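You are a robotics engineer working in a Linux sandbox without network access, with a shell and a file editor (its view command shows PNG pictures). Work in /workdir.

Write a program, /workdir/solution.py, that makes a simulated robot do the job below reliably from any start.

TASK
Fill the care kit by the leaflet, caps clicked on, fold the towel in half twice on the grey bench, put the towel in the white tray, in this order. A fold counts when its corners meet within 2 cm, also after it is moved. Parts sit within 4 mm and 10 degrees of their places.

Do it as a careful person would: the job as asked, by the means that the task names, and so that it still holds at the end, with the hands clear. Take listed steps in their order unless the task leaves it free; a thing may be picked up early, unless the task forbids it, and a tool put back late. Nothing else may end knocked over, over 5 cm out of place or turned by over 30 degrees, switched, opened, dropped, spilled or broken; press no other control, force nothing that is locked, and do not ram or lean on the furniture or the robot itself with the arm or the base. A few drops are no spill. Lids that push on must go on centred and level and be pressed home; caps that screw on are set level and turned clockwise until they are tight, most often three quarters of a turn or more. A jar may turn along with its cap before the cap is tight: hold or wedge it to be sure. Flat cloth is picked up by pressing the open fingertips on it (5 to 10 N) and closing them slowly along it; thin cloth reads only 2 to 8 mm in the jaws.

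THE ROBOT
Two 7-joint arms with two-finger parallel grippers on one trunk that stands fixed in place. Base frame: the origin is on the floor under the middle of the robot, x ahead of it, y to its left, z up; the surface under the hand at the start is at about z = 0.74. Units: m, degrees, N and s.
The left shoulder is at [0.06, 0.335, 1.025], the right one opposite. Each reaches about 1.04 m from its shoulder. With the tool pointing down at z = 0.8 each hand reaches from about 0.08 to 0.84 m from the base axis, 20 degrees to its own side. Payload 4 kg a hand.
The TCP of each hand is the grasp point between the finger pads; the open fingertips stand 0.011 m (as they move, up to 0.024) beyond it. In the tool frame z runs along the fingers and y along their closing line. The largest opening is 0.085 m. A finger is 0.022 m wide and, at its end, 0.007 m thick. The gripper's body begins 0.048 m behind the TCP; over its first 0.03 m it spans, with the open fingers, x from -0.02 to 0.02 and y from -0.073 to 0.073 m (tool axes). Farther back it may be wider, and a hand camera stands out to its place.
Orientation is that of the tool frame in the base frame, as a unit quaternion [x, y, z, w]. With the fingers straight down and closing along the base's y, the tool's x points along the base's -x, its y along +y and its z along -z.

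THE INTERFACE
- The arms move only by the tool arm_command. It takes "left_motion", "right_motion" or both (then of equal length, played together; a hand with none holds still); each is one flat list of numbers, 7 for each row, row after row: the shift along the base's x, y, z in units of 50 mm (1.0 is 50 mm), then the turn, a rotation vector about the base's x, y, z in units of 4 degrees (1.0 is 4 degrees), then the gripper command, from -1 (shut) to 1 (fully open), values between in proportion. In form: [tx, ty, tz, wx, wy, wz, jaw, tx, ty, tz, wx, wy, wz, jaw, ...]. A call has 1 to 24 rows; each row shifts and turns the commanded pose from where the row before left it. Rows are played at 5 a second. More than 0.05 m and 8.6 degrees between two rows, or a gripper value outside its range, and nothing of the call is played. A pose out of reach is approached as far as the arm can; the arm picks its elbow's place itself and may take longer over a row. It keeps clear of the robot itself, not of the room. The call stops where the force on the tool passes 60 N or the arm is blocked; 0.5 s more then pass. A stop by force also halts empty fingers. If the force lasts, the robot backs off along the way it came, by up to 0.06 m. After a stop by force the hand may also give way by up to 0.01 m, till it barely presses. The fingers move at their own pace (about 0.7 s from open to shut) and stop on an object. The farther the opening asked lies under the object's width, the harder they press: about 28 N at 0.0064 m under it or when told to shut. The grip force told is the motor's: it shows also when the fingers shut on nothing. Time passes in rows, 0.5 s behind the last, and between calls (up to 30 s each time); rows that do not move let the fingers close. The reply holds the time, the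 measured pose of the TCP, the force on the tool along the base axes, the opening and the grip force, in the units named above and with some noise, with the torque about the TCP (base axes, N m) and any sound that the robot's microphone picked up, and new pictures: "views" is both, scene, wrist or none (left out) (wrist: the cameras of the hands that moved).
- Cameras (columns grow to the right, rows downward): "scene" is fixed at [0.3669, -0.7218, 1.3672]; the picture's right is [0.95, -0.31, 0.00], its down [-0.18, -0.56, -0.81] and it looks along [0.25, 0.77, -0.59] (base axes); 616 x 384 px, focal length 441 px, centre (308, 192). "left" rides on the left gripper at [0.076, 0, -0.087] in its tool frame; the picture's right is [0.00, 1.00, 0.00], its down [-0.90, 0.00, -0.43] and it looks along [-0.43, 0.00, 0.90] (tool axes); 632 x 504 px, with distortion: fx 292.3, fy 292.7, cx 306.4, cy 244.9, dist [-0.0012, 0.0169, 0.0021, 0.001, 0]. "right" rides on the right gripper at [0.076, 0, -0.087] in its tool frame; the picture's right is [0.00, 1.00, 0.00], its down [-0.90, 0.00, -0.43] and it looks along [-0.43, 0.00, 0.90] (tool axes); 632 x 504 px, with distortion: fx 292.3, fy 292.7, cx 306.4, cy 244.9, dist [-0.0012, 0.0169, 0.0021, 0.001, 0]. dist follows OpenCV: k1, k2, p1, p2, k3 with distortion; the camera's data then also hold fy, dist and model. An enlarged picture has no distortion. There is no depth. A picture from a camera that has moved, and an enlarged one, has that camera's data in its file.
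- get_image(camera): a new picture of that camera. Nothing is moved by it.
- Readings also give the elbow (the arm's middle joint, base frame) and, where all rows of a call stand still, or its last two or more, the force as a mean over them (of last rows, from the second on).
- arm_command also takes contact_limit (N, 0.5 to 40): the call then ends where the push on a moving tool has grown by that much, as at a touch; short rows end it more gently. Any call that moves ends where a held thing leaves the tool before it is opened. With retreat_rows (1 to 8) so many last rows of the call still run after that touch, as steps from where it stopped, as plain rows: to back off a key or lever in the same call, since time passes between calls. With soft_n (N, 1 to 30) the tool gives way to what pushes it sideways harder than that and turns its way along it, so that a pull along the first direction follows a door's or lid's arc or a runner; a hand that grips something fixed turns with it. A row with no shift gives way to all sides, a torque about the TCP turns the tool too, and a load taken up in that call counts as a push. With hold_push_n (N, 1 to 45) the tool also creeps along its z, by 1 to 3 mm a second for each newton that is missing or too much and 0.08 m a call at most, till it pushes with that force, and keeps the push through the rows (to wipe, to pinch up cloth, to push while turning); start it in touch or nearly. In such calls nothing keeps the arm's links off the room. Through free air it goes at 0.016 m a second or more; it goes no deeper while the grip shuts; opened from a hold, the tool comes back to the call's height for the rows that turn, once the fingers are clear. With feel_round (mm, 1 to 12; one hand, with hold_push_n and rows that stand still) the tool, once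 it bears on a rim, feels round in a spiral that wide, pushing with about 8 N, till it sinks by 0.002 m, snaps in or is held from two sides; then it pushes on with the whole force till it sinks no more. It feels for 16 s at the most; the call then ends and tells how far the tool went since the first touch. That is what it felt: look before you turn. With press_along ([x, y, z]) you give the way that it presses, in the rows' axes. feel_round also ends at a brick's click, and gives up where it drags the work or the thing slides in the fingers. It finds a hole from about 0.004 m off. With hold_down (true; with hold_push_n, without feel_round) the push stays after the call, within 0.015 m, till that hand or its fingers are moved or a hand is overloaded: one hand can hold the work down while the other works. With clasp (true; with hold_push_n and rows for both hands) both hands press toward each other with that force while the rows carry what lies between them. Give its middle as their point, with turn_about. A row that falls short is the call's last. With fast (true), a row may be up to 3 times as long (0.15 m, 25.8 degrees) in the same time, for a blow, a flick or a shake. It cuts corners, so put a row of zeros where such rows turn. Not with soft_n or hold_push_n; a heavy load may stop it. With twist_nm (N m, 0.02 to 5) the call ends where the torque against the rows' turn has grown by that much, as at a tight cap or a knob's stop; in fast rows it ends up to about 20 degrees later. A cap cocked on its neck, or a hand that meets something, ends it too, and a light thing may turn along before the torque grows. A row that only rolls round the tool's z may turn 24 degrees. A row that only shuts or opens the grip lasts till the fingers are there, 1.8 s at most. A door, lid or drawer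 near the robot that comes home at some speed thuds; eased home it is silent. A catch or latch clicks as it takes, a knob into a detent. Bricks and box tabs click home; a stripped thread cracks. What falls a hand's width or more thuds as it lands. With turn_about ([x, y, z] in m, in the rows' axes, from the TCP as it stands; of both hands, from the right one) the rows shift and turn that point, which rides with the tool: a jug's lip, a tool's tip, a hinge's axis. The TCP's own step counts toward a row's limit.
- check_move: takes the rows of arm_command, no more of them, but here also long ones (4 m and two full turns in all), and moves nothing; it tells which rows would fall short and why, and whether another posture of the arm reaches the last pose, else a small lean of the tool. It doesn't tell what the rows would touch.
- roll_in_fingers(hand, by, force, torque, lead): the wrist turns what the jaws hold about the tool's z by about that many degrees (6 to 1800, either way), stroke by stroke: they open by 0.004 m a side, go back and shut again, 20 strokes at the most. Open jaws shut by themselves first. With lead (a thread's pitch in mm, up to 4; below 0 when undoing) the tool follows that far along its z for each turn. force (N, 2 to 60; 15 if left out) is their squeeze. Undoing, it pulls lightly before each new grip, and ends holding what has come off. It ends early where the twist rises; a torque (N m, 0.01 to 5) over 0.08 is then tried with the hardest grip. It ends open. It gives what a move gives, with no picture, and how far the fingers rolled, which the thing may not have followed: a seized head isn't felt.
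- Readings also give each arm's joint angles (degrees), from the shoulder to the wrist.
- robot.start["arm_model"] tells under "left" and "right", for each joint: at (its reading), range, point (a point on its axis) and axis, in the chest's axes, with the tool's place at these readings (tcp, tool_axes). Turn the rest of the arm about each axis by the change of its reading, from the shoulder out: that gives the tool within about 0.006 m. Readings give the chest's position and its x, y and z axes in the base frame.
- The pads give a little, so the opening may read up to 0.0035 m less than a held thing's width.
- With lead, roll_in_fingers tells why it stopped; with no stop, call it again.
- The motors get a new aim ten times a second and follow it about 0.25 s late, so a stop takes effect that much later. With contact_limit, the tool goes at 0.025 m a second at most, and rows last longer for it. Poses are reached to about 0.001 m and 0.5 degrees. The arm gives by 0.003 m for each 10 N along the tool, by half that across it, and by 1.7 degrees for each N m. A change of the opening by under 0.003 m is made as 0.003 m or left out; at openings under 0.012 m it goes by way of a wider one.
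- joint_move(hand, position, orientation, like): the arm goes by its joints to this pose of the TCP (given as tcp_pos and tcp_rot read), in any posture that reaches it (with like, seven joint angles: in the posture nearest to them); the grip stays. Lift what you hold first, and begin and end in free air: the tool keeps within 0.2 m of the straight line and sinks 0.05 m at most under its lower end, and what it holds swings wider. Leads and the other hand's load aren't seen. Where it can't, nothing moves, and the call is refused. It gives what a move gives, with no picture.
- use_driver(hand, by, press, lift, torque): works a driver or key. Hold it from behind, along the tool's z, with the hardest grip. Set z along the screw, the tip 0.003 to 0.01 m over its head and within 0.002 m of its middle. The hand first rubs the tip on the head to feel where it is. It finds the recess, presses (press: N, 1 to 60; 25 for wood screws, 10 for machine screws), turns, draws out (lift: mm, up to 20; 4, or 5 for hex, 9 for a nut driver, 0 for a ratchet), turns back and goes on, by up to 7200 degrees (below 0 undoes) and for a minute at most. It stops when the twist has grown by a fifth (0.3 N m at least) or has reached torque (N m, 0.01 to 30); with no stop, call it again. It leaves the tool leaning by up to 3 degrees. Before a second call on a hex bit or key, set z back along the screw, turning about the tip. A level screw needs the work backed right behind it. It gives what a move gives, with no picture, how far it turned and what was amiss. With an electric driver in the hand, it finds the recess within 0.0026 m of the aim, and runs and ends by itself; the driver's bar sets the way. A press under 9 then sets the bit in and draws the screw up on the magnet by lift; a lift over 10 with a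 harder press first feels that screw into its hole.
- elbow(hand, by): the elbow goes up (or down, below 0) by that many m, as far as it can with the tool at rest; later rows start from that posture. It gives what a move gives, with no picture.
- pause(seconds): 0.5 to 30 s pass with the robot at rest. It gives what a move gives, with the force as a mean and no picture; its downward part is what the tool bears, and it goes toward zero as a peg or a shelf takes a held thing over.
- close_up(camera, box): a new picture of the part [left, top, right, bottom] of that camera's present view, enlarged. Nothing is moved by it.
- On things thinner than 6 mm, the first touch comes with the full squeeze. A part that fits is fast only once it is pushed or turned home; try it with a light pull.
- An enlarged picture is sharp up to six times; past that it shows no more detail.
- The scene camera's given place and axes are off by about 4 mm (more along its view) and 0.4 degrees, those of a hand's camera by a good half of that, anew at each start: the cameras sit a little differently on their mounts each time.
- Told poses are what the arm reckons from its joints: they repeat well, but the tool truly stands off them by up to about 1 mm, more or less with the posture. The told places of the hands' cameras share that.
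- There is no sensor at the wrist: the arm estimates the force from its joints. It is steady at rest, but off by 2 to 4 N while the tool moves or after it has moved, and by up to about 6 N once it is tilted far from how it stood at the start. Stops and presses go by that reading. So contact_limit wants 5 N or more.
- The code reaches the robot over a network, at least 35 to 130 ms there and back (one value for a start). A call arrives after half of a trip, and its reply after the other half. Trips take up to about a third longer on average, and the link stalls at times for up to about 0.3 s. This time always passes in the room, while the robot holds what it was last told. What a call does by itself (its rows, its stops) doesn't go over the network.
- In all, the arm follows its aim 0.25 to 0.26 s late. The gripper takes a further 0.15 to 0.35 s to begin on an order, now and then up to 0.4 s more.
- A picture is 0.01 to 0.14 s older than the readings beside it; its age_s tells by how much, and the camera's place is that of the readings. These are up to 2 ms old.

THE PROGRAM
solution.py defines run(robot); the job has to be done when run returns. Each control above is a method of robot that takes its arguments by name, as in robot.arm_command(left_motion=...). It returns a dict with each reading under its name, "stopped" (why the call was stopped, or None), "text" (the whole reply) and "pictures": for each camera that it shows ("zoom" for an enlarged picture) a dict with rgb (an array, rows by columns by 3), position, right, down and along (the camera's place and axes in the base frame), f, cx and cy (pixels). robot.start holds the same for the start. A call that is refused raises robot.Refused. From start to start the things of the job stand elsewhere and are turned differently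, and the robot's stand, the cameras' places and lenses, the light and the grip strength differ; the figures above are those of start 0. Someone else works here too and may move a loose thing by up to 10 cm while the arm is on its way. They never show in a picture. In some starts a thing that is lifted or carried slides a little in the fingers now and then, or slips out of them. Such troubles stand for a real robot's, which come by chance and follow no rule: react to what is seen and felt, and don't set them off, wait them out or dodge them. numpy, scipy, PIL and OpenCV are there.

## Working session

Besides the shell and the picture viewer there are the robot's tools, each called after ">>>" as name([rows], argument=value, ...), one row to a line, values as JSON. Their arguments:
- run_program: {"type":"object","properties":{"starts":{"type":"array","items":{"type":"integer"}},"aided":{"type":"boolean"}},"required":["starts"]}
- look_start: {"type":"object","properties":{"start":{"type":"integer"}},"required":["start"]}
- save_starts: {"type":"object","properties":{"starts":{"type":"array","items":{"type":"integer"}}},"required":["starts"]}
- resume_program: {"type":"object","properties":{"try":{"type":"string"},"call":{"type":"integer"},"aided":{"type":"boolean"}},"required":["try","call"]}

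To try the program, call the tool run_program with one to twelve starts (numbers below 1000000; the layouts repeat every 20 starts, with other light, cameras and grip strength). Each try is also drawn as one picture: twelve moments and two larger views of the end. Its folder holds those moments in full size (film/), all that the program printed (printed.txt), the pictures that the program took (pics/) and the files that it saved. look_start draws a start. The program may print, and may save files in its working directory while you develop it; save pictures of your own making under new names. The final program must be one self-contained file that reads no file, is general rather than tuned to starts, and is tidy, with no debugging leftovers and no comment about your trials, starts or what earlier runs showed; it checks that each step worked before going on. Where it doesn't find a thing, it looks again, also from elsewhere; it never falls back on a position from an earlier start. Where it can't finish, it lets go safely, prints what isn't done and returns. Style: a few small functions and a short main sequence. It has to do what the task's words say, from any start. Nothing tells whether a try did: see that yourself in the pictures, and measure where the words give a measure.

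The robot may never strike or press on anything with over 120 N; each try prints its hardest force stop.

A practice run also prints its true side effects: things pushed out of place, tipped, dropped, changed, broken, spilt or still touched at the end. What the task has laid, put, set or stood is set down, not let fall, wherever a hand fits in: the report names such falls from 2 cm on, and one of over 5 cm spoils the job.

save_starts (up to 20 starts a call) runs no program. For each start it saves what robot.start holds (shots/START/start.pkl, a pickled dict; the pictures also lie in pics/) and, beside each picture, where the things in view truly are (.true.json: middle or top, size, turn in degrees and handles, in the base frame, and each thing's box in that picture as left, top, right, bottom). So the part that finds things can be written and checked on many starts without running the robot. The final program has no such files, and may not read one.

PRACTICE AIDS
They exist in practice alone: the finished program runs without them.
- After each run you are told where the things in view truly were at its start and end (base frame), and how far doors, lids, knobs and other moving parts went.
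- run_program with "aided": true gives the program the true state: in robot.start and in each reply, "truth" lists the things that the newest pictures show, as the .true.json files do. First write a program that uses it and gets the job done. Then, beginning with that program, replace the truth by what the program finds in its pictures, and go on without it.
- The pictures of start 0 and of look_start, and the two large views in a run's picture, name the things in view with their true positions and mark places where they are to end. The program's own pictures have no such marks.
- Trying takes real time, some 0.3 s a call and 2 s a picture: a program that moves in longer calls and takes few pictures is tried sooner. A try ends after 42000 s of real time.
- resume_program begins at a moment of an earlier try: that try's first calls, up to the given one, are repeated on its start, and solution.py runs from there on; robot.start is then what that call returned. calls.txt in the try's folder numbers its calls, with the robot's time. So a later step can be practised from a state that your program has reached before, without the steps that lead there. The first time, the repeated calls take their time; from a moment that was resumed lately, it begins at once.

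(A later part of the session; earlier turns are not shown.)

```bash
cd /workdir && ls && wc -l src/*.py
```

```text
__pycache__
build.sh
cal011.pkl
dev.py
exp_face.py
exp_flap.py
exp_fold.py
exp_fold2.py
exp_grip.py
exp_kit1.py
exp_kit2.py
exp_lay.py
exp_pat.py
exp_reach.py
exp_reach2.py
exp_rel.py
exp_rel2.py
exp_towel1.py
exp_towel2.py
exp_towel3.py
exp_towel4.py
fake.py
jl.py
kd.py
kin.py
lib0.py
m1.py
m2.py
m3.py
m4.py
mont.py
old_c_towel1.py
old_c_towel2.py
old_c_towel3.py
pics
queue.txt
runs
shots
sol.py
solution.py
src
start0
t1.py
t2.py
t3.py
t4.py
t5.py
t6.py
tl.py
truth.py
v1.py
v2.py
viz
vz.py
  242 src/a_base.py
  543 src/b_kit.py
  413 src/c_towel.py
 1198 total
```

```bash
cd /workdir && cat src/a_base.py
```

```text
"""Fill the care kit, fold the towel twice and lay it in the tray."""
import cv2
import numpy as np
from scipy import ndimage
from scipy.optimize import least_squares
from scipy.spatial.transform import Rotation

HANDS = ("left", "right")
SIDE = {"left": 1.0, "right": -1.0}
SHOULDER = {"left": np.array([0.06, 0.335, 1.025]), "right": np.array([0.06, -0.335, 1.025])}
WRIST_TO_TCP = 0.31
ARM_FOLDED, ARM_REACH = 0.262, 0.715
OPEN = 0.085
CAMERA_IN_TOOL = np.array([0.076, 0.0, -0.087])
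CAMERA_PITCH = 25.5
UP = np.array([0.0, 0.0, 1.0])
FINGERS_DOWN = Rotation.from_quat([0.0, 1.0, 0.0, 0.0])


class Failed(Exception):
    """A step of the job cannot be finished."""


# ---------------------------------------------------------------- geometry

def unit(v):
    return np.asarray(v, float) / max(np.linalg.norm(v), 1e-9)


def heading(degrees):
    return np.array([np.cos(np.radians(degrees)), np.sin(np.radians(degrees))])


def bearing(v):
    return float(np.degrees(np.arctan2(v[1], v[0])))


def wrap(degrees):
    return (degrees + 180.0) % 360.0 - 180.0


def across(v):
    return np.array([-v[1], v[0]])


def at_height(xy, z):
    xy = np.asarray(xy, float)[..., :2]
    return np.concatenate([xy, np.broadcast_to(z, xy.shape[:-1])[..., None]], axis=-1)


# ---------------------------------------------------------------- motion
# A pose is [x, y, z, yaw, lean x, lean y, opening]. The yaw is not wrapped, so that it also
# says which way round the wrist turns; at 180 the camera is on the far side of the hand.
# The lean is the horizontal direction, in degrees, that the fingers point to.

def pose(position, yaw, lean=(0.0, 0.0), opening=OPEN):
    return np.array([*position, yaw, *lean, opening], float)


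def changed(p, shift=(0.0, 0.0, 0.0), z=None, opening=None):
    p = p.copy()
    p[:3] += shift
    p[2] = p[2] if z is None else z
    p[6] = p[6] if opening is None else opening
    return p


def rotation(p):
    lean = Rotation.from_rotvec([p[5], -p[4], 0.0], degrees=True)
    return lean * Rotation.from_euler("z", p[3], degrees=True) * FINGERS_DOWN


def finger_length(opening):
    """How far the fingertips stand beyond the TCP; the linkage pushes them out as it shuts."""
    return np.sqrt(0.0575 ** 2 - (opening / 2 - 0.0055) ** 2) - 0.033


def easy_yaw(hand, xy):
    """The yaw at which the last joint is in the middle of its range."""
    return 180.0 + bearing(np.asarray(xy)[:2] - SHOULDER[hand][:2])


def stretch(hand, p, shifts=0.0):
    """Distance from the shoulder to the wrist, also with the pose shifted."""
    return np.linalg.norm(p[:3] + shifts - WRIST_TO_TCP * rotation(p).apply(UP) - SHOULDER[hand], axis=-1)


def within_reach(hand, p, outward=None):
    """The pose, with the fingers leant away from the shoulder or toward it as far as the arm needs."""
    p = p.copy()
    outward = unit(p[:2] - SHOULDER[hand][:2]) if outward is None else outward
    for _ in range(45):
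        p[4:6] += outward * (int(stretch(hand, p) > ARM_REACH) - int(stretch(hand, p) < ARM_FOLDED))
    return p


class Arms:
    """Keeps the commanded pose of both hands and turns poses into rows."""

    def __init__(self, robot):
        self.robot = robot
        self.reply = robot.start
        self.pose = {}
        for hand in HANDS:
            yaw = easy_yaw(hand, self.position(hand)) - SIDE[hand] * self.reply[hand + "_joint angles"][6]
            self.pose[hand] = pose(self.position(hand), yaw, opening=min(self.width(hand), OPEN))
            self.sync(hand)

    def position(self, hand):
        return np.array(self.reply[hand + "_tcp_pos"])

    def force(self, hand):
        return np.array(self.reply[hand + "_force"])

    def width(self, hand):
        return self.reply[hand + "_gripper_width"]

    def sync(self, hand):
        """Take the measured pose as the commanded one."""
        old = self.pose[hand]
        turn = Rotation.from_quat(self.reply[hand + "_tcp_rot"])
        along = turn.apply(UP)
        lean = unit(along[:2]) * np.degrees(np.arccos(min(-along[2], 1.0)))
        rest = rotation(pose(UP, 0.0, lean)).inv() * turn
        yaw = -bearing(rest.apply([1.0, 0.0, 0.0]))
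        self.pose[hand] = pose(self.position(hand), old[3] + wrap(yaw - old[3]), lean, old[6])

    def play(self, paths, **options):
        """Play one pose a row for each hand in paths. Returns why it stopped early, if it did."""
        count = len(next(iter(paths.values())))
        for first in range(0, count, 24):
            motions = {}
            for hand, path in paths.items():
                rows, last = [], self.pose[hand]
                for p in path[first:first + 24]:
                    turn = (rotation(p) * rotation(last).inv()).as_rotvec(degrees=True)
                    rows += [*(p[:3] - last[:3]) / 0.05, *turn / 4, np.clip(2 * p[6] / OPEN - 1, -1, 1)]
                    last = p
                motions[hand + "_motion"] = [float(v) for v in rows]
            self.reply = self.robot.arm_command(**motions, **options)
            for hand, path in paths.items():
                self.pose[hand] = path[min(first + 24, count) - 1].copy()
            why = self.reply["stopped"] or ("fell short" if any(self.astray(hand) for hand in paths) else None)
            if why:
                for hand in paths:
                    self.sync(hand)
                return why
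        return None

    def astray(self, hand):
        """Whether the hand is off its commanded pose without pressing on something."""
        turn = Rotation.from_quat(self.reply[hand + "_tcp_rot"]) * rotation(self.pose[hand]).inv()
        off = np.linalg.norm(self.position(hand) - self.pose[hand][:3]) > 0.008 or turn.magnitude() > np.radians(6)
        return off and np.linalg.norm(self.force(hand)) < 9

    def move(self, *goals, step=0.04, rest=0, **options):
        """Go straight through the goals, each a dict of poses by hand, then stand for rest rows."""
        paths = {hand: [self.pose[hand]] for hand in goals[0]}
        for goal in goals:
            spans = [np.abs(goal[hand] - path[-1]) for hand, path in paths.items()]
            count = max(max(np.linalg.norm(s[:3]) / step, (s[3] + np.linalg.norm(s[4:6])) / 8.4) for s in spans)
            for hand, path in paths.items():
                path += list(np.linspace(path[-1], goal[hand], max(int(np.ceil(count - 1e-6)), 1) + 1)[1:])
        return self.play({hand: path[1:] + path[-1:] * rest for hand, path in paths.items()}, **options)

    def go(self, hand, *poses, **options):
        return self.move(*[{hand: p} for p in poses], **options)

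    def picture(self, hand, box=None):
        if box is None:
            return self.robot.get_image(camera=hand)["pictures"][hand]
        return self.robot.close_up(camera=hand, box=[int(v) for v in box])["pictures"]["zoom"]


# ---------------------------------------------------------------- pictures

def project(picture, points):
    """Pixels of points in the base frame."""
    d = np.asarray(points, float) - picture["position"]
    depth = np.maximum(d @ picture["along"], 1e-3)
    x, y = d @ picture["right"] / depth, d @ picture["down"] / depth
    if "dist" in picture:
        k1, k2, p1, p2, k3 = picture["dist"]
        r2 = np.minimum(x * x + y * y, 4.0)
        gain = 1 + r2 * (k1 + r2 * (k2 + r2 * k3))
        x, y = (x * gain + 2 * p1 * x * y + p2 * (r2 + 2 * x * x),
                y * gain + p1 * (r2 + 2 * y * y) + 2 * p2 * x * y)
    return np.stack([picture["cx"] + picture["f"] * x, picture["cy"] + picture.get("fy", picture["f"]) * y], axis=-1)


def sample(image, pixels, outside=0.0):
    """Values of an image at pixels (rows by columns by 2) that count from the picture's corner."""
    pixels = (pixels - 0.5).astype(np.float32)
    return cv2.remap(image, pixels[..., 0], pixels[..., 1], cv2.INTER_LINEAR,
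                     borderMode=cv2.BORDER_CONSTANT, borderValue=[outside] * 4)


class Plan:
    """A square grid on a level plane; the first index runs along x, the second along y."""

    def __init__(self, centre, half, cell, z):
        self.cell, self.z = cell, z
        self.size = 2 * int(round(half / cell)) + 1
        self.origin = np.asarray(centre, float)[:2] - cell * (self.size // 2)
        self.points = at_height(self.place(np.moveaxis(np.indices((self.size, self.size)), 0, -1)), z)

    def place(self, index):
        return self.origin + self.cell * np.asarray(index)

    def index(self, xy):
        return (np.asarray(xy)[..., :2] - self.origin) / self.cell

    def draw(self, picture, image, outside=0.0):
        return sample(image, project(picture, self.points), outside)


def bench_colour(picture):
    """The colour of the commonest plain, nearly grey surface in a picture."""
    rgb = cv2.GaussianBlur(picture["rgb"].astype(np.float32), (0, 0), 2)[::4, ::4].reshape(-1, 3) + 4
    tint = np.log(rgb[:, [0, 2]] / rgb[:, [1]])
    grey = (np.abs(tint).max(axis=1) < 0.28) & (rgb[:, 1] > 0.5 * np.percentile(rgb[:, 1], 90))
    if grey.sum() < 50:
        return np.full(3, 160.0)
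    votes, *edges = np.histogram2d(*tint[grey].T, bins=56, range=[[-0.28, 0.28]] * 2)
    peak = np.unravel_index(ndimage.gaussian_filter(votes, 1.0).argmax(), votes.shape)
    mode = np.array([edge[k] + 0.005 for edge, k in zip(edges, peak)])
    return np.median(rgb[grey & (np.abs(tint - mode).max(axis=1) < 0.04)], axis=0)


def balanced(picture, white=None, blur=0.8):
    """The picture's colours relative to the bench's."""
    rgb = cv2.GaussianBlur(picture["rgb"].astype(np.float32), (0, 0), blur) + 4
    return (rgb / (bench_colour(picture) if white is None else white)).astype(np.float32)


def view_pose(hand, target, distance, yaw, lean=0.0, off_axis=0.0, opening=OPEN):
    """A pose whose camera has the target off_axis degrees above the middle of its picture.
    The fingers lean toward the camera's side by lean degrees."""
    p = pose(UP, yaw, -lean * heading(yaw), opening)
    angle = np.radians(CAMERA_PITCH - off_axis)
    p[:3] = target - rotation(p).apply(CAMERA_IN_TOOL + distance * np.array([-np.sin(angle), 0.0, np.cos(angle)]))
    return p
```

```bash
cd /workdir && cat src/c_towel.py
```

```text
# ---------------------------------------------------------------- the towel

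TOWEL_SIDE = 0.30
PLY = 0.0012
INSET = 0.018
PRESS = 9.0
GAP = 0.003
BITE = 0.044
FLAP = 0.014
OVERHANG = 0.030
X, Y = np.eye(2)


class Spoilt(Exception):
    """The towel is not held or does not lie as it should."""


def towel_mask(picture):
    """The orange patches of a picture with their paler sheen, but without the wooden floor."""
    rgb = balanced(picture)
    warm = np.log(rgb[..., 0] / rgb[..., 2])
    core = cv2.erode((warm > 0.85).astype(np.uint8), np.ones((3, 3))) > 0
    mask = core.copy()
    for level in (0.7, 0.55, 0.42, 0.3):
        labels, count = ndimage.label(warm > level)
        sizes = np.bincount(labels.ravel())
        share = np.bincount(labels[mask], minlength=count + 1) / np.maximum(sizes, 1)
        share[0] = 0.0
        mask |= share[labels] > (0.2 if level > 0.6 else 0.65)
    return mask.astype(np.float32)


def outline(plan, mask):
    """The outline of the largest patch, counter-clockwise, one point a millimetre, and its area."""
    contours, _ = cv2.findContours((mask > 0.5).astype(np.uint8), cv2.RETR_EXTERNAL, cv2.CHAIN_APPROX_NONE)
    if not contours:
        return None, 0.0
    points = plan.place(max(contours, key=cv2.contourArea)[:, 0, ::-1])
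    area = 0.5 * np.sum(points[:, 0] * np.roll(points[:, 1], -1) - points[:, 1] * np.roll(points[:, 0], -1))
    points = ndimage.gaussian_filter1d(points[::1 if area > 0 else -1], 1.5, axis=0, mode="wrap")
    points = np.vstack([points, points[:1]])
    run = np.r_[0, np.cumsum(np.linalg.norm(np.diff(points, axis=0), axis=1))]
    even = np.arange(0, max(run[-1], 0.002), 0.001)
    return np.stack([np.interp(even, run, points[:, k]) for k in (0, 1)], axis=1), abs(area)


def line_through(points):
    """A point and the direction of the best line, and the points' scatter about it."""
    middle = points.mean(axis=0)
    direction = np.linalg.svd(points - middle, full_matrices=False)[2][0]
    direction *= np.sign(direction @ (points[-1] - points[0])) or 1.0
    return middle, direction, np.std((points - middle) @ across(direction))


def crossing(p, u, q, v):
    return p + u * ((q - p) @ across(v)) / (u @ across(v))


class Tip:
    """A convex bend of the outline, with how much it looks like a corner of the towel."""

    def __init__(self, points, index):
        self.index = index
        before = line_through(points.take(range(index - 45, index - 5), axis=0, mode="wrap"))
        after = line_through(points.take(range(index + 6, index + 46), axis=0, mode="wrap"))
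        self.angle = 180.0 - wrap(bearing(after[1]) - bearing(before[1]))
        self.inward = unit(across(before[1]) + across(after[1]))
        self.place = points[index]
        self.quality = 0.0
        if 50 < self.angle < 135:
            apex = crossing(*before[:2], *after[:2])
            gap = np.linalg.norm(apex - points[index])
            self.quality = np.exp(-0.5 * (((self.angle - 90) / 14) ** 2 + (max(gap - 0.003, 0) / 0.004) ** 2
                                          + (max(before[2], after[2]) / 0.0015) ** 2))
            if gap < 0.006:
                self.place = apex


def tips(points):
    if points is None or len(points) < 100:
        return []
    ahead, behind = np.roll(points, -16, axis=0) - points, points - np.roll(points, 16, axis=0)
    turn = np.degrees(np.arctan2(behind[:, 0] * ahead[:, 1] - behind[:, 1] * ahead[:, 0], (ahead * behind).sum(axis=1)))
    peaks = (turn == ndimage.maximum_filter1d(turn, 31, mode="wrap")) & (turn > 28)
    return [Tip(points, int(i)) for i in np.flatnonzero(peaks)]


def pair_worth(points, a, b):
    """How likely it is that the outline from tip a on to tip b is one whole edge of the towel."""
    run = (b.index - a.index) % len(points) / 1000
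    span = np.linalg.norm(b.place - a.place)
    if not 0.10 < span < TOWEL_SIDE + 0.025:
        return 0.0
    straight = np.exp(-max(run / span - 1.04, 0) * 3) * np.exp(-max(run - TOWEL_SIDE - 0.03, 0) / 0.05)
    return (0.3 + a.quality + b.quality + a.quality * b.quality) * (0.1 + straight) * span / TOWEL_SIDE


def quad(points):
    """The outline's outermost points toward its four corners: near left, near right, far left, far right."""
    turn = cv2.minAreaRect((points * 1000).astype(np.float32))[2]
    ahead = heading((turn + 45) % 90 - 45)
    return np.array([points[np.argmax(points @ (x * ahead + y * across(ahead)))] for x in (-1, 1) for y in (1, -1)])


def touch_pose(xy, up, yaw, lean, opening):
    """The pose with the lowest edge of the fingertips up above the bench at xy."""
    p = pose(at_height(xy, BENCH_Z + up), yaw, lean, opening)
    return changed(p, 0.008 * np.sin(np.radians(np.linalg.norm(lean))) * UP - finger_length(opening) * rotation(p).apply(UP))


def tip_pose(tip, yaw, lean, opening=0.0):
    """The pose that has the point between the fingertips at tip."""
    p = pose(tip, yaw, lean, opening)
    return changed(p, -finger_length(opening) * rotation(p).apply(UP))


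class Hold:
    """One or both hands on a line of the towel. The line's angle is the bearing from the right hand to the left."""

    def __init__(self, hands, centre, angle, span, end_centre, end_angle):
        self.hands, self.span = hands, span
        self.turn, self.room = {}, 0.155
        for hand in hands:
            ends = [(a, easy_yaw(hand, self.point(hand, c, a))) for c, a in ((centre, angle), (end_centre, end_angle))]
            twist = {turn: max(abs(a + turn - easy) for a, easy in ends) for turn in range(-360, 541, 180)}
            outward = [turn for turn in twist if (turn % 360 == 180) == (hand == "left") and twist[turn] < 140]
            self.turn[hand] = min(outward or twist, key=twist.get)
            self.room = self.room if outward else 0.22

    def point(self, hand, centre, angle):
        return centre + SIDE[hand] * self.span / 2 * heading(angle)

    def poses(self, centre, angle, up, opening=0.0, tilt=(0.0, 0.0)):
        """The hands lean apart as they need room, and as the arms' reach needs; open fingertips stay level."""
        apart = np.clip((self.room - self.span) * 160, 0, 18) * (len(self.hands) - 1)
        poses = {}
        for hand in self.hands:
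            xy, yaw, axis = self.point(hand, centre, angle), angle + self.turn[hand], heading(angle)
            away = unit(xy - SHOULDER[hand][:2])
            p = touch_pose(xy, up, yaw, tilt - SIDE[hand] * apart * axis, opening)
            p = within_reach(hand, p, axis * np.sign(axis @ away) if opening else away)
            poses[hand] = touch_pose(xy, up, yaw, p[4:6], opening)
        return poses


class Towel:
    def __init__(self, arms, front, left):
        self.arms, self.front, self.left = arms, front, left
        self.spot = np.array([np.clip(0.36, front + 0.035, front + 0.075) + TOWEL_SIDE / 2, left - 0.185])

    def note(self, tag):
        pass

    def look(self, centre):
        """Outline and area of the towel, seen from above with the left hand's camera."""
        arms = self.arms
        yaw = min((180, 270), key=lambda y: abs(y - arms.pose["left"][3]))
        goal = within_reach("left", view_pose("left", at_height(centre, BENCH_Z), 0.45, yaw, 9, 16.5))
        aside = pose([min(max(centre[0], 0.4), 0.5), min(centre[1] - 0.38, -0.25), BENCH_Z + 0.28], 225)
        arms.move({"left": goal, "right": aside}, step=0.05, rest=1, views="wrist")
        picture = arms.reply["pictures"]["left"]
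        plan = Plan(centre, 0.35, 0.001, BENCH_Z + 0.004)
        return outline(plan, plan.draw(picture, towel_mask(picture)))

    def outline_near(self, hand, place):
        """The outline round a place in that hand's newest picture."""
        picture = self.arms.reply["pictures"][hand]
        plan = Plan(place, 0.16, 0.001, BENCH_Z + 0.006)
        return outline(plan, plan.draw(picture, towel_mask(picture)))[0]

    def tip_near(self, hand, place, inward, reach):
        """The outermost tip near a place in that hand's newest picture, or None."""
        found = [t for t in tips(self.outline_near(hand, place)) if t.inward @ inward > 0.7 and np.linalg.norm(t.place - place) < reach]
        print("   corner", hand, [((t.place * 1000).round().tolist(), round(t.angle), round(float(t.quality), 2)) for t in found])
        return min(found, key=lambda t: t.place @ inward, default=None)

    def flap_near(self, hand, place, angle):
        """Where the far edge stands at that hand's corner, and where the side edge runs."""
        axes = np.array([heading(angle - 90), SIDE[hand] * heading(angle)])
        points = self.outline_near(hand, place)
        local = np.zeros((0, 2)) if points is None else (points - place) @ axes.T
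        local = local[(np.abs(local) < 0.04).all(axis=1)]
        if len(local) < 20:
            raise Spoilt("a corner is not where it was")
        side = np.percentile(local[local[:, 0] > local[:, 0].max() - 0.025, 1], 90)
        return place + np.array([local[np.abs(local[:, 1] - side + INSET) < 0.006, 0].max(initial=-0.01), side]) @ axes

    def hover(self, hold, centre, angle, bite):
        poses = hold.poses(centre, angle, 0.1, bite)
        apart = {h: 0.03 * SIDE[h] * at_height(heading(angle), 0.0) * (len(poses) - 1) for h in poses}
        self.arms.move({h: within_reach(h, changed(p, 0.08 * UP + apart[h])) for h, p in poses.items()}, poses,
                       step=0.05, rest=2, views="wrist")

    def pinch(self, hold, centre, angle, inward, bite=BITE, layers=1):
        """Press the open fingertips down at centre and shut them. The finger on the inward side,
        which stands on the cloth, keeps its place; the other one sweeps the edge toward it."""
        arms = self.arms
        thickness = layers * PLY * np.linalg.norm(inward)
        poses = hold.poses(centre, angle, thickness / 2 - 0.001 - 0.0003 * PRESS, bite, inward * np.degrees(thickness / (bite + 0.007)))
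        arms.move({h: changed(p, 0.04 * UP) for h, p in poses.items()}, rest=2)
        free = {h: arms.force(h)[2] for h in poses}
        arms.move({h: changed(p, 0.012 * UP) for h, p in poses.items()}, poses, step=0.02, rest=2)
        self.note("down")
        steps = int(bite / 0.007) + 1
        openings = bite * np.clip(1 - np.arange(-1, steps + 2) / steps, 0, 1)
        paths = {}
        for h, p in poses.items():
            p[2] += np.clip((arms.force(h)[2] - free[h] - PRESS) * 0.0003, -0.003, 0.006)
            sway = 0.0006 * rotation(p).apply([1.0, 0.0, 0.0])
            paths[h] = [changed(p, at_height(inward * (bite - last) / 2, finger_length(last) - finger_length(bite)) + sway * (k % 2), opening=now)
                        for k, (last, now) in enumerate(zip(openings, openings[1:]))]
        if arms.play(paths):
            arms.move({h: path[-1] for h, path in paths.items()}, rest=2)
        self.note("shut")

    def glide(self, *goals, speed=0.02, rest=0, **options):
        """Move through the goals with a gentle start and stop, so that the towel does not swing."""
        hands = list(goals[0])
        nodes = np.array([[self.arms.pose[h] for h in hands]] + [[goal[h] for h in hands] for goal in goals])
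        spans = np.abs(np.diff(nodes, axis=0))
        cost = np.maximum(np.linalg.norm(spans[..., :3], axis=-1) / speed,
                          (spans[..., 3] + np.linalg.norm(spans[..., 4:6], axis=-1)) / 8).max(axis=1)
        run = np.r_[0, np.cumsum(cost + 1e-6)]
        pace = np.r_[np.convolve(np.ones(int(np.ceil(run[-1]))), np.ones(4) / 4), np.zeros(rest)]
        reached = np.cumsum(pace) / pace.sum() * run[-1]
        return self.arms.play({h: [np.array([np.interp(r, run, column) for column in nodes[:, k].T]) for r in reached]
                               for k, h in enumerate(hands)}, **options)

    def gripping(self, hands=HANDS):
        return min(self.arms.width(h) for h in hands) > 0.0008

    def carry(self, *goals, **options):
        """Glide with the towel in every hand that moves."""
        why = self.glide(*goals, **options)
        if why or not self.gripping(goals[0]):
            raise Spoilt(why or "the towel is not in the fingers")

    def let_go(self, hands, opening):
        arms = self.arms
        self.note("laid")
        arms.move({h: changed(arms.pose[h], opening=opening) for h in hands}, rest=1)
        arms.move({h: changed(arms.pose[h], 0.03 * UP) for h in hands},
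                  {h: within_reach(h, changed(arms.pose[h], 0.09 * UP)) for h in hands}, step=0.025, rest=1, views="wrist")
        self.note("open")

    def put_down(self):
        """Lay whatever the hands still hold down on the bench, and go up."""
        arms = self.arms
        held = [h for h in HANDS if arms.pose[h][6] == 0.0]
        if held:
            arms.move({h: within_reach(h, changed(arms.pose[h], z=BENCH_Z + 0.06)) for h in held}, step=0.02)
            self.let_go(held, 0.06)

    def lay_out(self, a, b, deep):
        """Lift the towel by two tips, pull it taut between them, and draw it onto the bench over the front edge.
        The outline runs from a to b with the towel on its left; deep pinches take the top layer only."""
        arms = self.arms
        along = unit(b.place - a.place)
        ends = dict(zip(HANDS, (b, a) if along[1] > 0 else (a, b)))

        def line():
            left, right = [t.place + 1.414 * INSET * t.inward for t in ends.values()]
            angle = bearing(left - right)
            inward = across(heading(angle)) * np.sign(along[1])
            return (left + right) / 2 + inward * (BITE / 2 - GAP - INSET + 0.022 * deep), angle, np.linalg.norm(left - right), inward

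        centre, angle, span, inward = line()
        hold = Hold(HANDS, centre, angle, span, self.spot, 90)
        self.hover(hold, centre, angle, BITE)
        ends = {h: self.tip_near(h, t.place, t.inward, 0.015) or t for h, t in ends.items()}
        centre, angle, hold.span, inward = line()
        self.pinch(hold, centre, angle, inward * (not deep))

        def over(x, up):
            return hold.poses(np.array([x, self.spot[1]]), 90, up, tilt=X * np.clip((x - 0.26) * 200, -20, 0))

        hold.span -= 0.006
        self.glide({h: changed(p, 0.05 * UP) for h, p in arms.pose.items()}, over(self.front + 0.08, 0.30), speed=0.04)
        self.note("lifted")
        way = [over(self.front + 0.08, 0.30)]
        if self.gripping():
            hold.span += 0.1
            arms.move(over(self.front + 0.08, 0.30), step=0.005, contact_limit=5)
            left, right = [p[:3] + finger_length(0.0) * rotation(p).apply(UP) for p in arms.pose.values()]
            hold.span = np.linalg.norm(left - right) - 0.005
            print("span", round(hold.span, 3))
        if self.gripping():
            way = [over(self.front + x, up) for x, up in ((0.06, 0.30), (-0.04, 0.28), (-0.04, 0.19), (0.12, 0.09))]
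        end = self.spot[0] + TOWEL_SIDE / 2 - BITE
        self.glide(*way, over(end - 0.04, 0.04), over(end, 0.004), rest=1)
        self.let_go(HANDS, 0.06)

    def best_pair(self, points):
        """The two tips that most likely are the ends of one edge, and that the hands can take side by side."""
        found = [t for t in tips(points) if t.place[0] > self.front - 0.005 and t.place[1] < self.left + 0.005]
        print([((t.place * 1000).round().tolist(), round(t.angle), round(float(t.quality), 2)) for t in found if t.quality > 0.01])

        def worth(pair):
            facing = -unit(pair[1].place - pair[0].place)[1]
            return pair_worth(points, *pair) * (abs(facing) > 0.35) * (0.6 + 0.4 * abs(facing)) * (1 + 0.4 * facing)

        pairs = [(a, b) for a in found for b in found if a is not b and worth((a, b)) > 0]
        if not pairs:
            raise Failed("the towel shows no edge to take")
        return max(pairs, key=worth)

    def lies_open(self, points, area):
        corners = quad(points)
        sides = np.linalg.norm(corners[[0, 2, 0, 1]] - corners[[1, 3, 2, 3]], axis=1)
        sharp = [max((t.quality for t in tips(points) if np.linalg.norm(t.place - c) < 0.012), default=0.0) for c in corners]
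        print("open?", round(area, 4), (sides * 1000).round().tolist(), np.round(sharp, 2).tolist())
        return area > 0.079 and sides.min() > 0.268 and sides.max() < 0.315 and min(sharp[:2]) > 0.25

    def spread(self, centre):
        """Lay the towel out till it lies open, with its far corners standing up. Returns its corners."""
        areas = []
        for _ in range(8):
            points, area = self.look(self.spot if areas else centre)
            self.note(f"look area {area:.4f}")
            if areas and self.lies_open(points, area):
                return quad(points)
            areas.append(area)
            self.lay_out(*self.best_pair(points), deep=len(areas) % 2 == 0 and area < 0.055)
        raise Failed("the towel could not be spread out")

    def first_fold(self, corners):
        """Take the standing far corners by their faces and lay them onto the near ones."""
        arms = self.arms
        near, far = dict(zip(HANDS, corners[:2])), dict(zip(HANDS, corners[2:]))

        def line(ends):
            return (ends["left"] + ends["right"]) / 2, bearing(ends["left"] - ends["right"]), np.linalg.norm(ends["left"] - ends["right"]) - 2 * INSET

        start, angle, span = line(far)
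        hold = Hold(HANDS, start, angle, span, *line(near)[:2])
        self.hover(hold, start, angle, 0.05)
        far = {h: self.flap_near(h, far[h], angle) for h in HANDS}
        print("flaps", (np.array(list(far.values())) * 1000).round().tolist())
        start, angle, span = line(far)
        start, hold.span = start - 0.005 * heading(angle - 90), span
        shut = hold.poses(start, angle, 0.003)
        arms.move(*[{h: changed(p, up * UP, opening=0.05) for h, p in shut.items()} for up in (0.03, 0.0)], step=0.025)
        arms.move(shut, rest=2)
        self.note("flaps")
        if not self.gripping():
            raise Spoilt("a corner was missed")
        for turns in (range(15, 121, 15), (140, 160, 180)):
            goal, turned, width = line(near)
            goal, hold.span = goal + FLAP * heading(turned - 90), np.clip(width, span - 0.015, span)
            shares = [((1 - heading(turn)[0]) / 2, heading(turn)[1]) for turn in turns]
            self.carry(*[hold.poses(start + share * (goal - start), angle + share * (turned - angle),
                                    max(0.47 * np.linalg.norm(goal - start) * rise, 0.008)) for share, rise in shares], rest=1, views="wrist")
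            self.note("arc")
            for h in HANDS:
                tip = self.tip_near(h, near[h], unit(X - SIDE[h] * Y), 0.03)
                near[h] = near[h] if tip is None else tip.place
        self.let_go(HANDS, 0.04)
        return near

    def slide(self, hand, source, target, yaw, turn, layers):
        """Push the folded towel along the bench with the open fingertips."""
        arms = self.arms
        start, end = [within_reach(hand, touch_pose(xy, layers * PLY - 0.002, y, (0.0, 0.0), OPEN)) for xy, y in ((source, yaw), (target, yaw + turn))]
        arms.go(hand, changed(start, 0.1 * UP), changed(start, 0.035 * UP), step=0.05, rest=2)
        free = arms.force(hand)[2]
        arms.go(hand, changed(start, 0.012 * UP), start, step=0.02, rest=2)
        rise = np.clip((arms.force(hand)[2] - free - 6.0) * 0.0003, -0.003, 0.006) * UP
        self.glide({hand: changed(start, rise)}, {hand: changed(end, rise)}, speed=0.015)
        self.note("slid")
        arms.go(hand, changed(end, 0.02 * UP), changed(end, 0.08 * UP), step=0.03)

    def take_overhang(self, x):
        """Grip what hangs over the bench's left edge by its faces. Returns where the fingertips are."""
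        edge, lean, opening = np.array([x, self.left]), -45 * Y, 0.062
        lower = np.array([0.0, 1.0, -1.0]) * opening / 2 * np.sqrt(0.5)

        def under(out, up):
            return tip_pose(at_height(edge + out * Y, BENCH_Z + up) - lower, 180, lean, opening)

        self.arms.go("left", under(0.08, 0.12), under(0.08, 0.05), under(0.06, -0.03), under(0.03, -0.03), step=0.04)
        self.arms.go("left", under(0.008, -0.03), under(0.007, 0.004), step=0.01)
        self.arms.go("left", tip_pose(at_height(edge - 0.002 * Y, BENCH_Z + 0.02), 180, lean), rest=4)
        self.note("gripped")
        return edge

    def second_fold(self, inset=0.045, tilt=35, landing=0.024, up=0.018):
        """Push the left end over the bench's edge, grip it there and lay it onto the right end."""
        arms = self.arms
        corners = quad(self.look(self.spot - 0.075 * X)[0])
        self.note("FOLD1")
        turn = bearing(corners[0] - corners[1]) - 90
        source = corners[0] + 0.072 * heading(turn) - 0.055 * heading(turn + 90)
        target = np.array([source[0], self.left + OVERHANG - 0.055])
        self.slide("left", source, target, 270 + turn, -turn, 2)
        corners = quad(self.look(target - 0.08 * Y)[0])
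        self.note("overhang")
        print("quad", (corners * 1000).round().tolist())
        start = self.take_overhang(corners[0][0] + inset)
        turned = bearing(corners[3] - corners[1])
        goal = corners[1] + inset * heading(turned) + landing * heading(turned + 90)
        self.carry(*[{"left": tip_pose(at_height(start + (goal - start) * (1 - heading(turn)[0]) / 2,
                                                 BENCH_Z + max(0.45 * np.linalg.norm(goal - start) * heading(turn)[1], up)),
                                       180 + turned * turn / 180, np.interp(turn, [45, 135], [-45, tilt]) * heading(90 + turned * turn / 180))}
                     for turn in range(15, 181, 15)], rest=1, views="wrist")
        self.note("over")
        p = changed(arms.pose["left"], opening=0.018)
        back = changed(p, -0.04 * rotation(p).apply(UP))
        arms.go("left", p)
        arms.go("left", back, changed(back, 0.06 * UP), step=0.015, rest=1, views="wrist")
        self.note("off")
        return corners[1]
```

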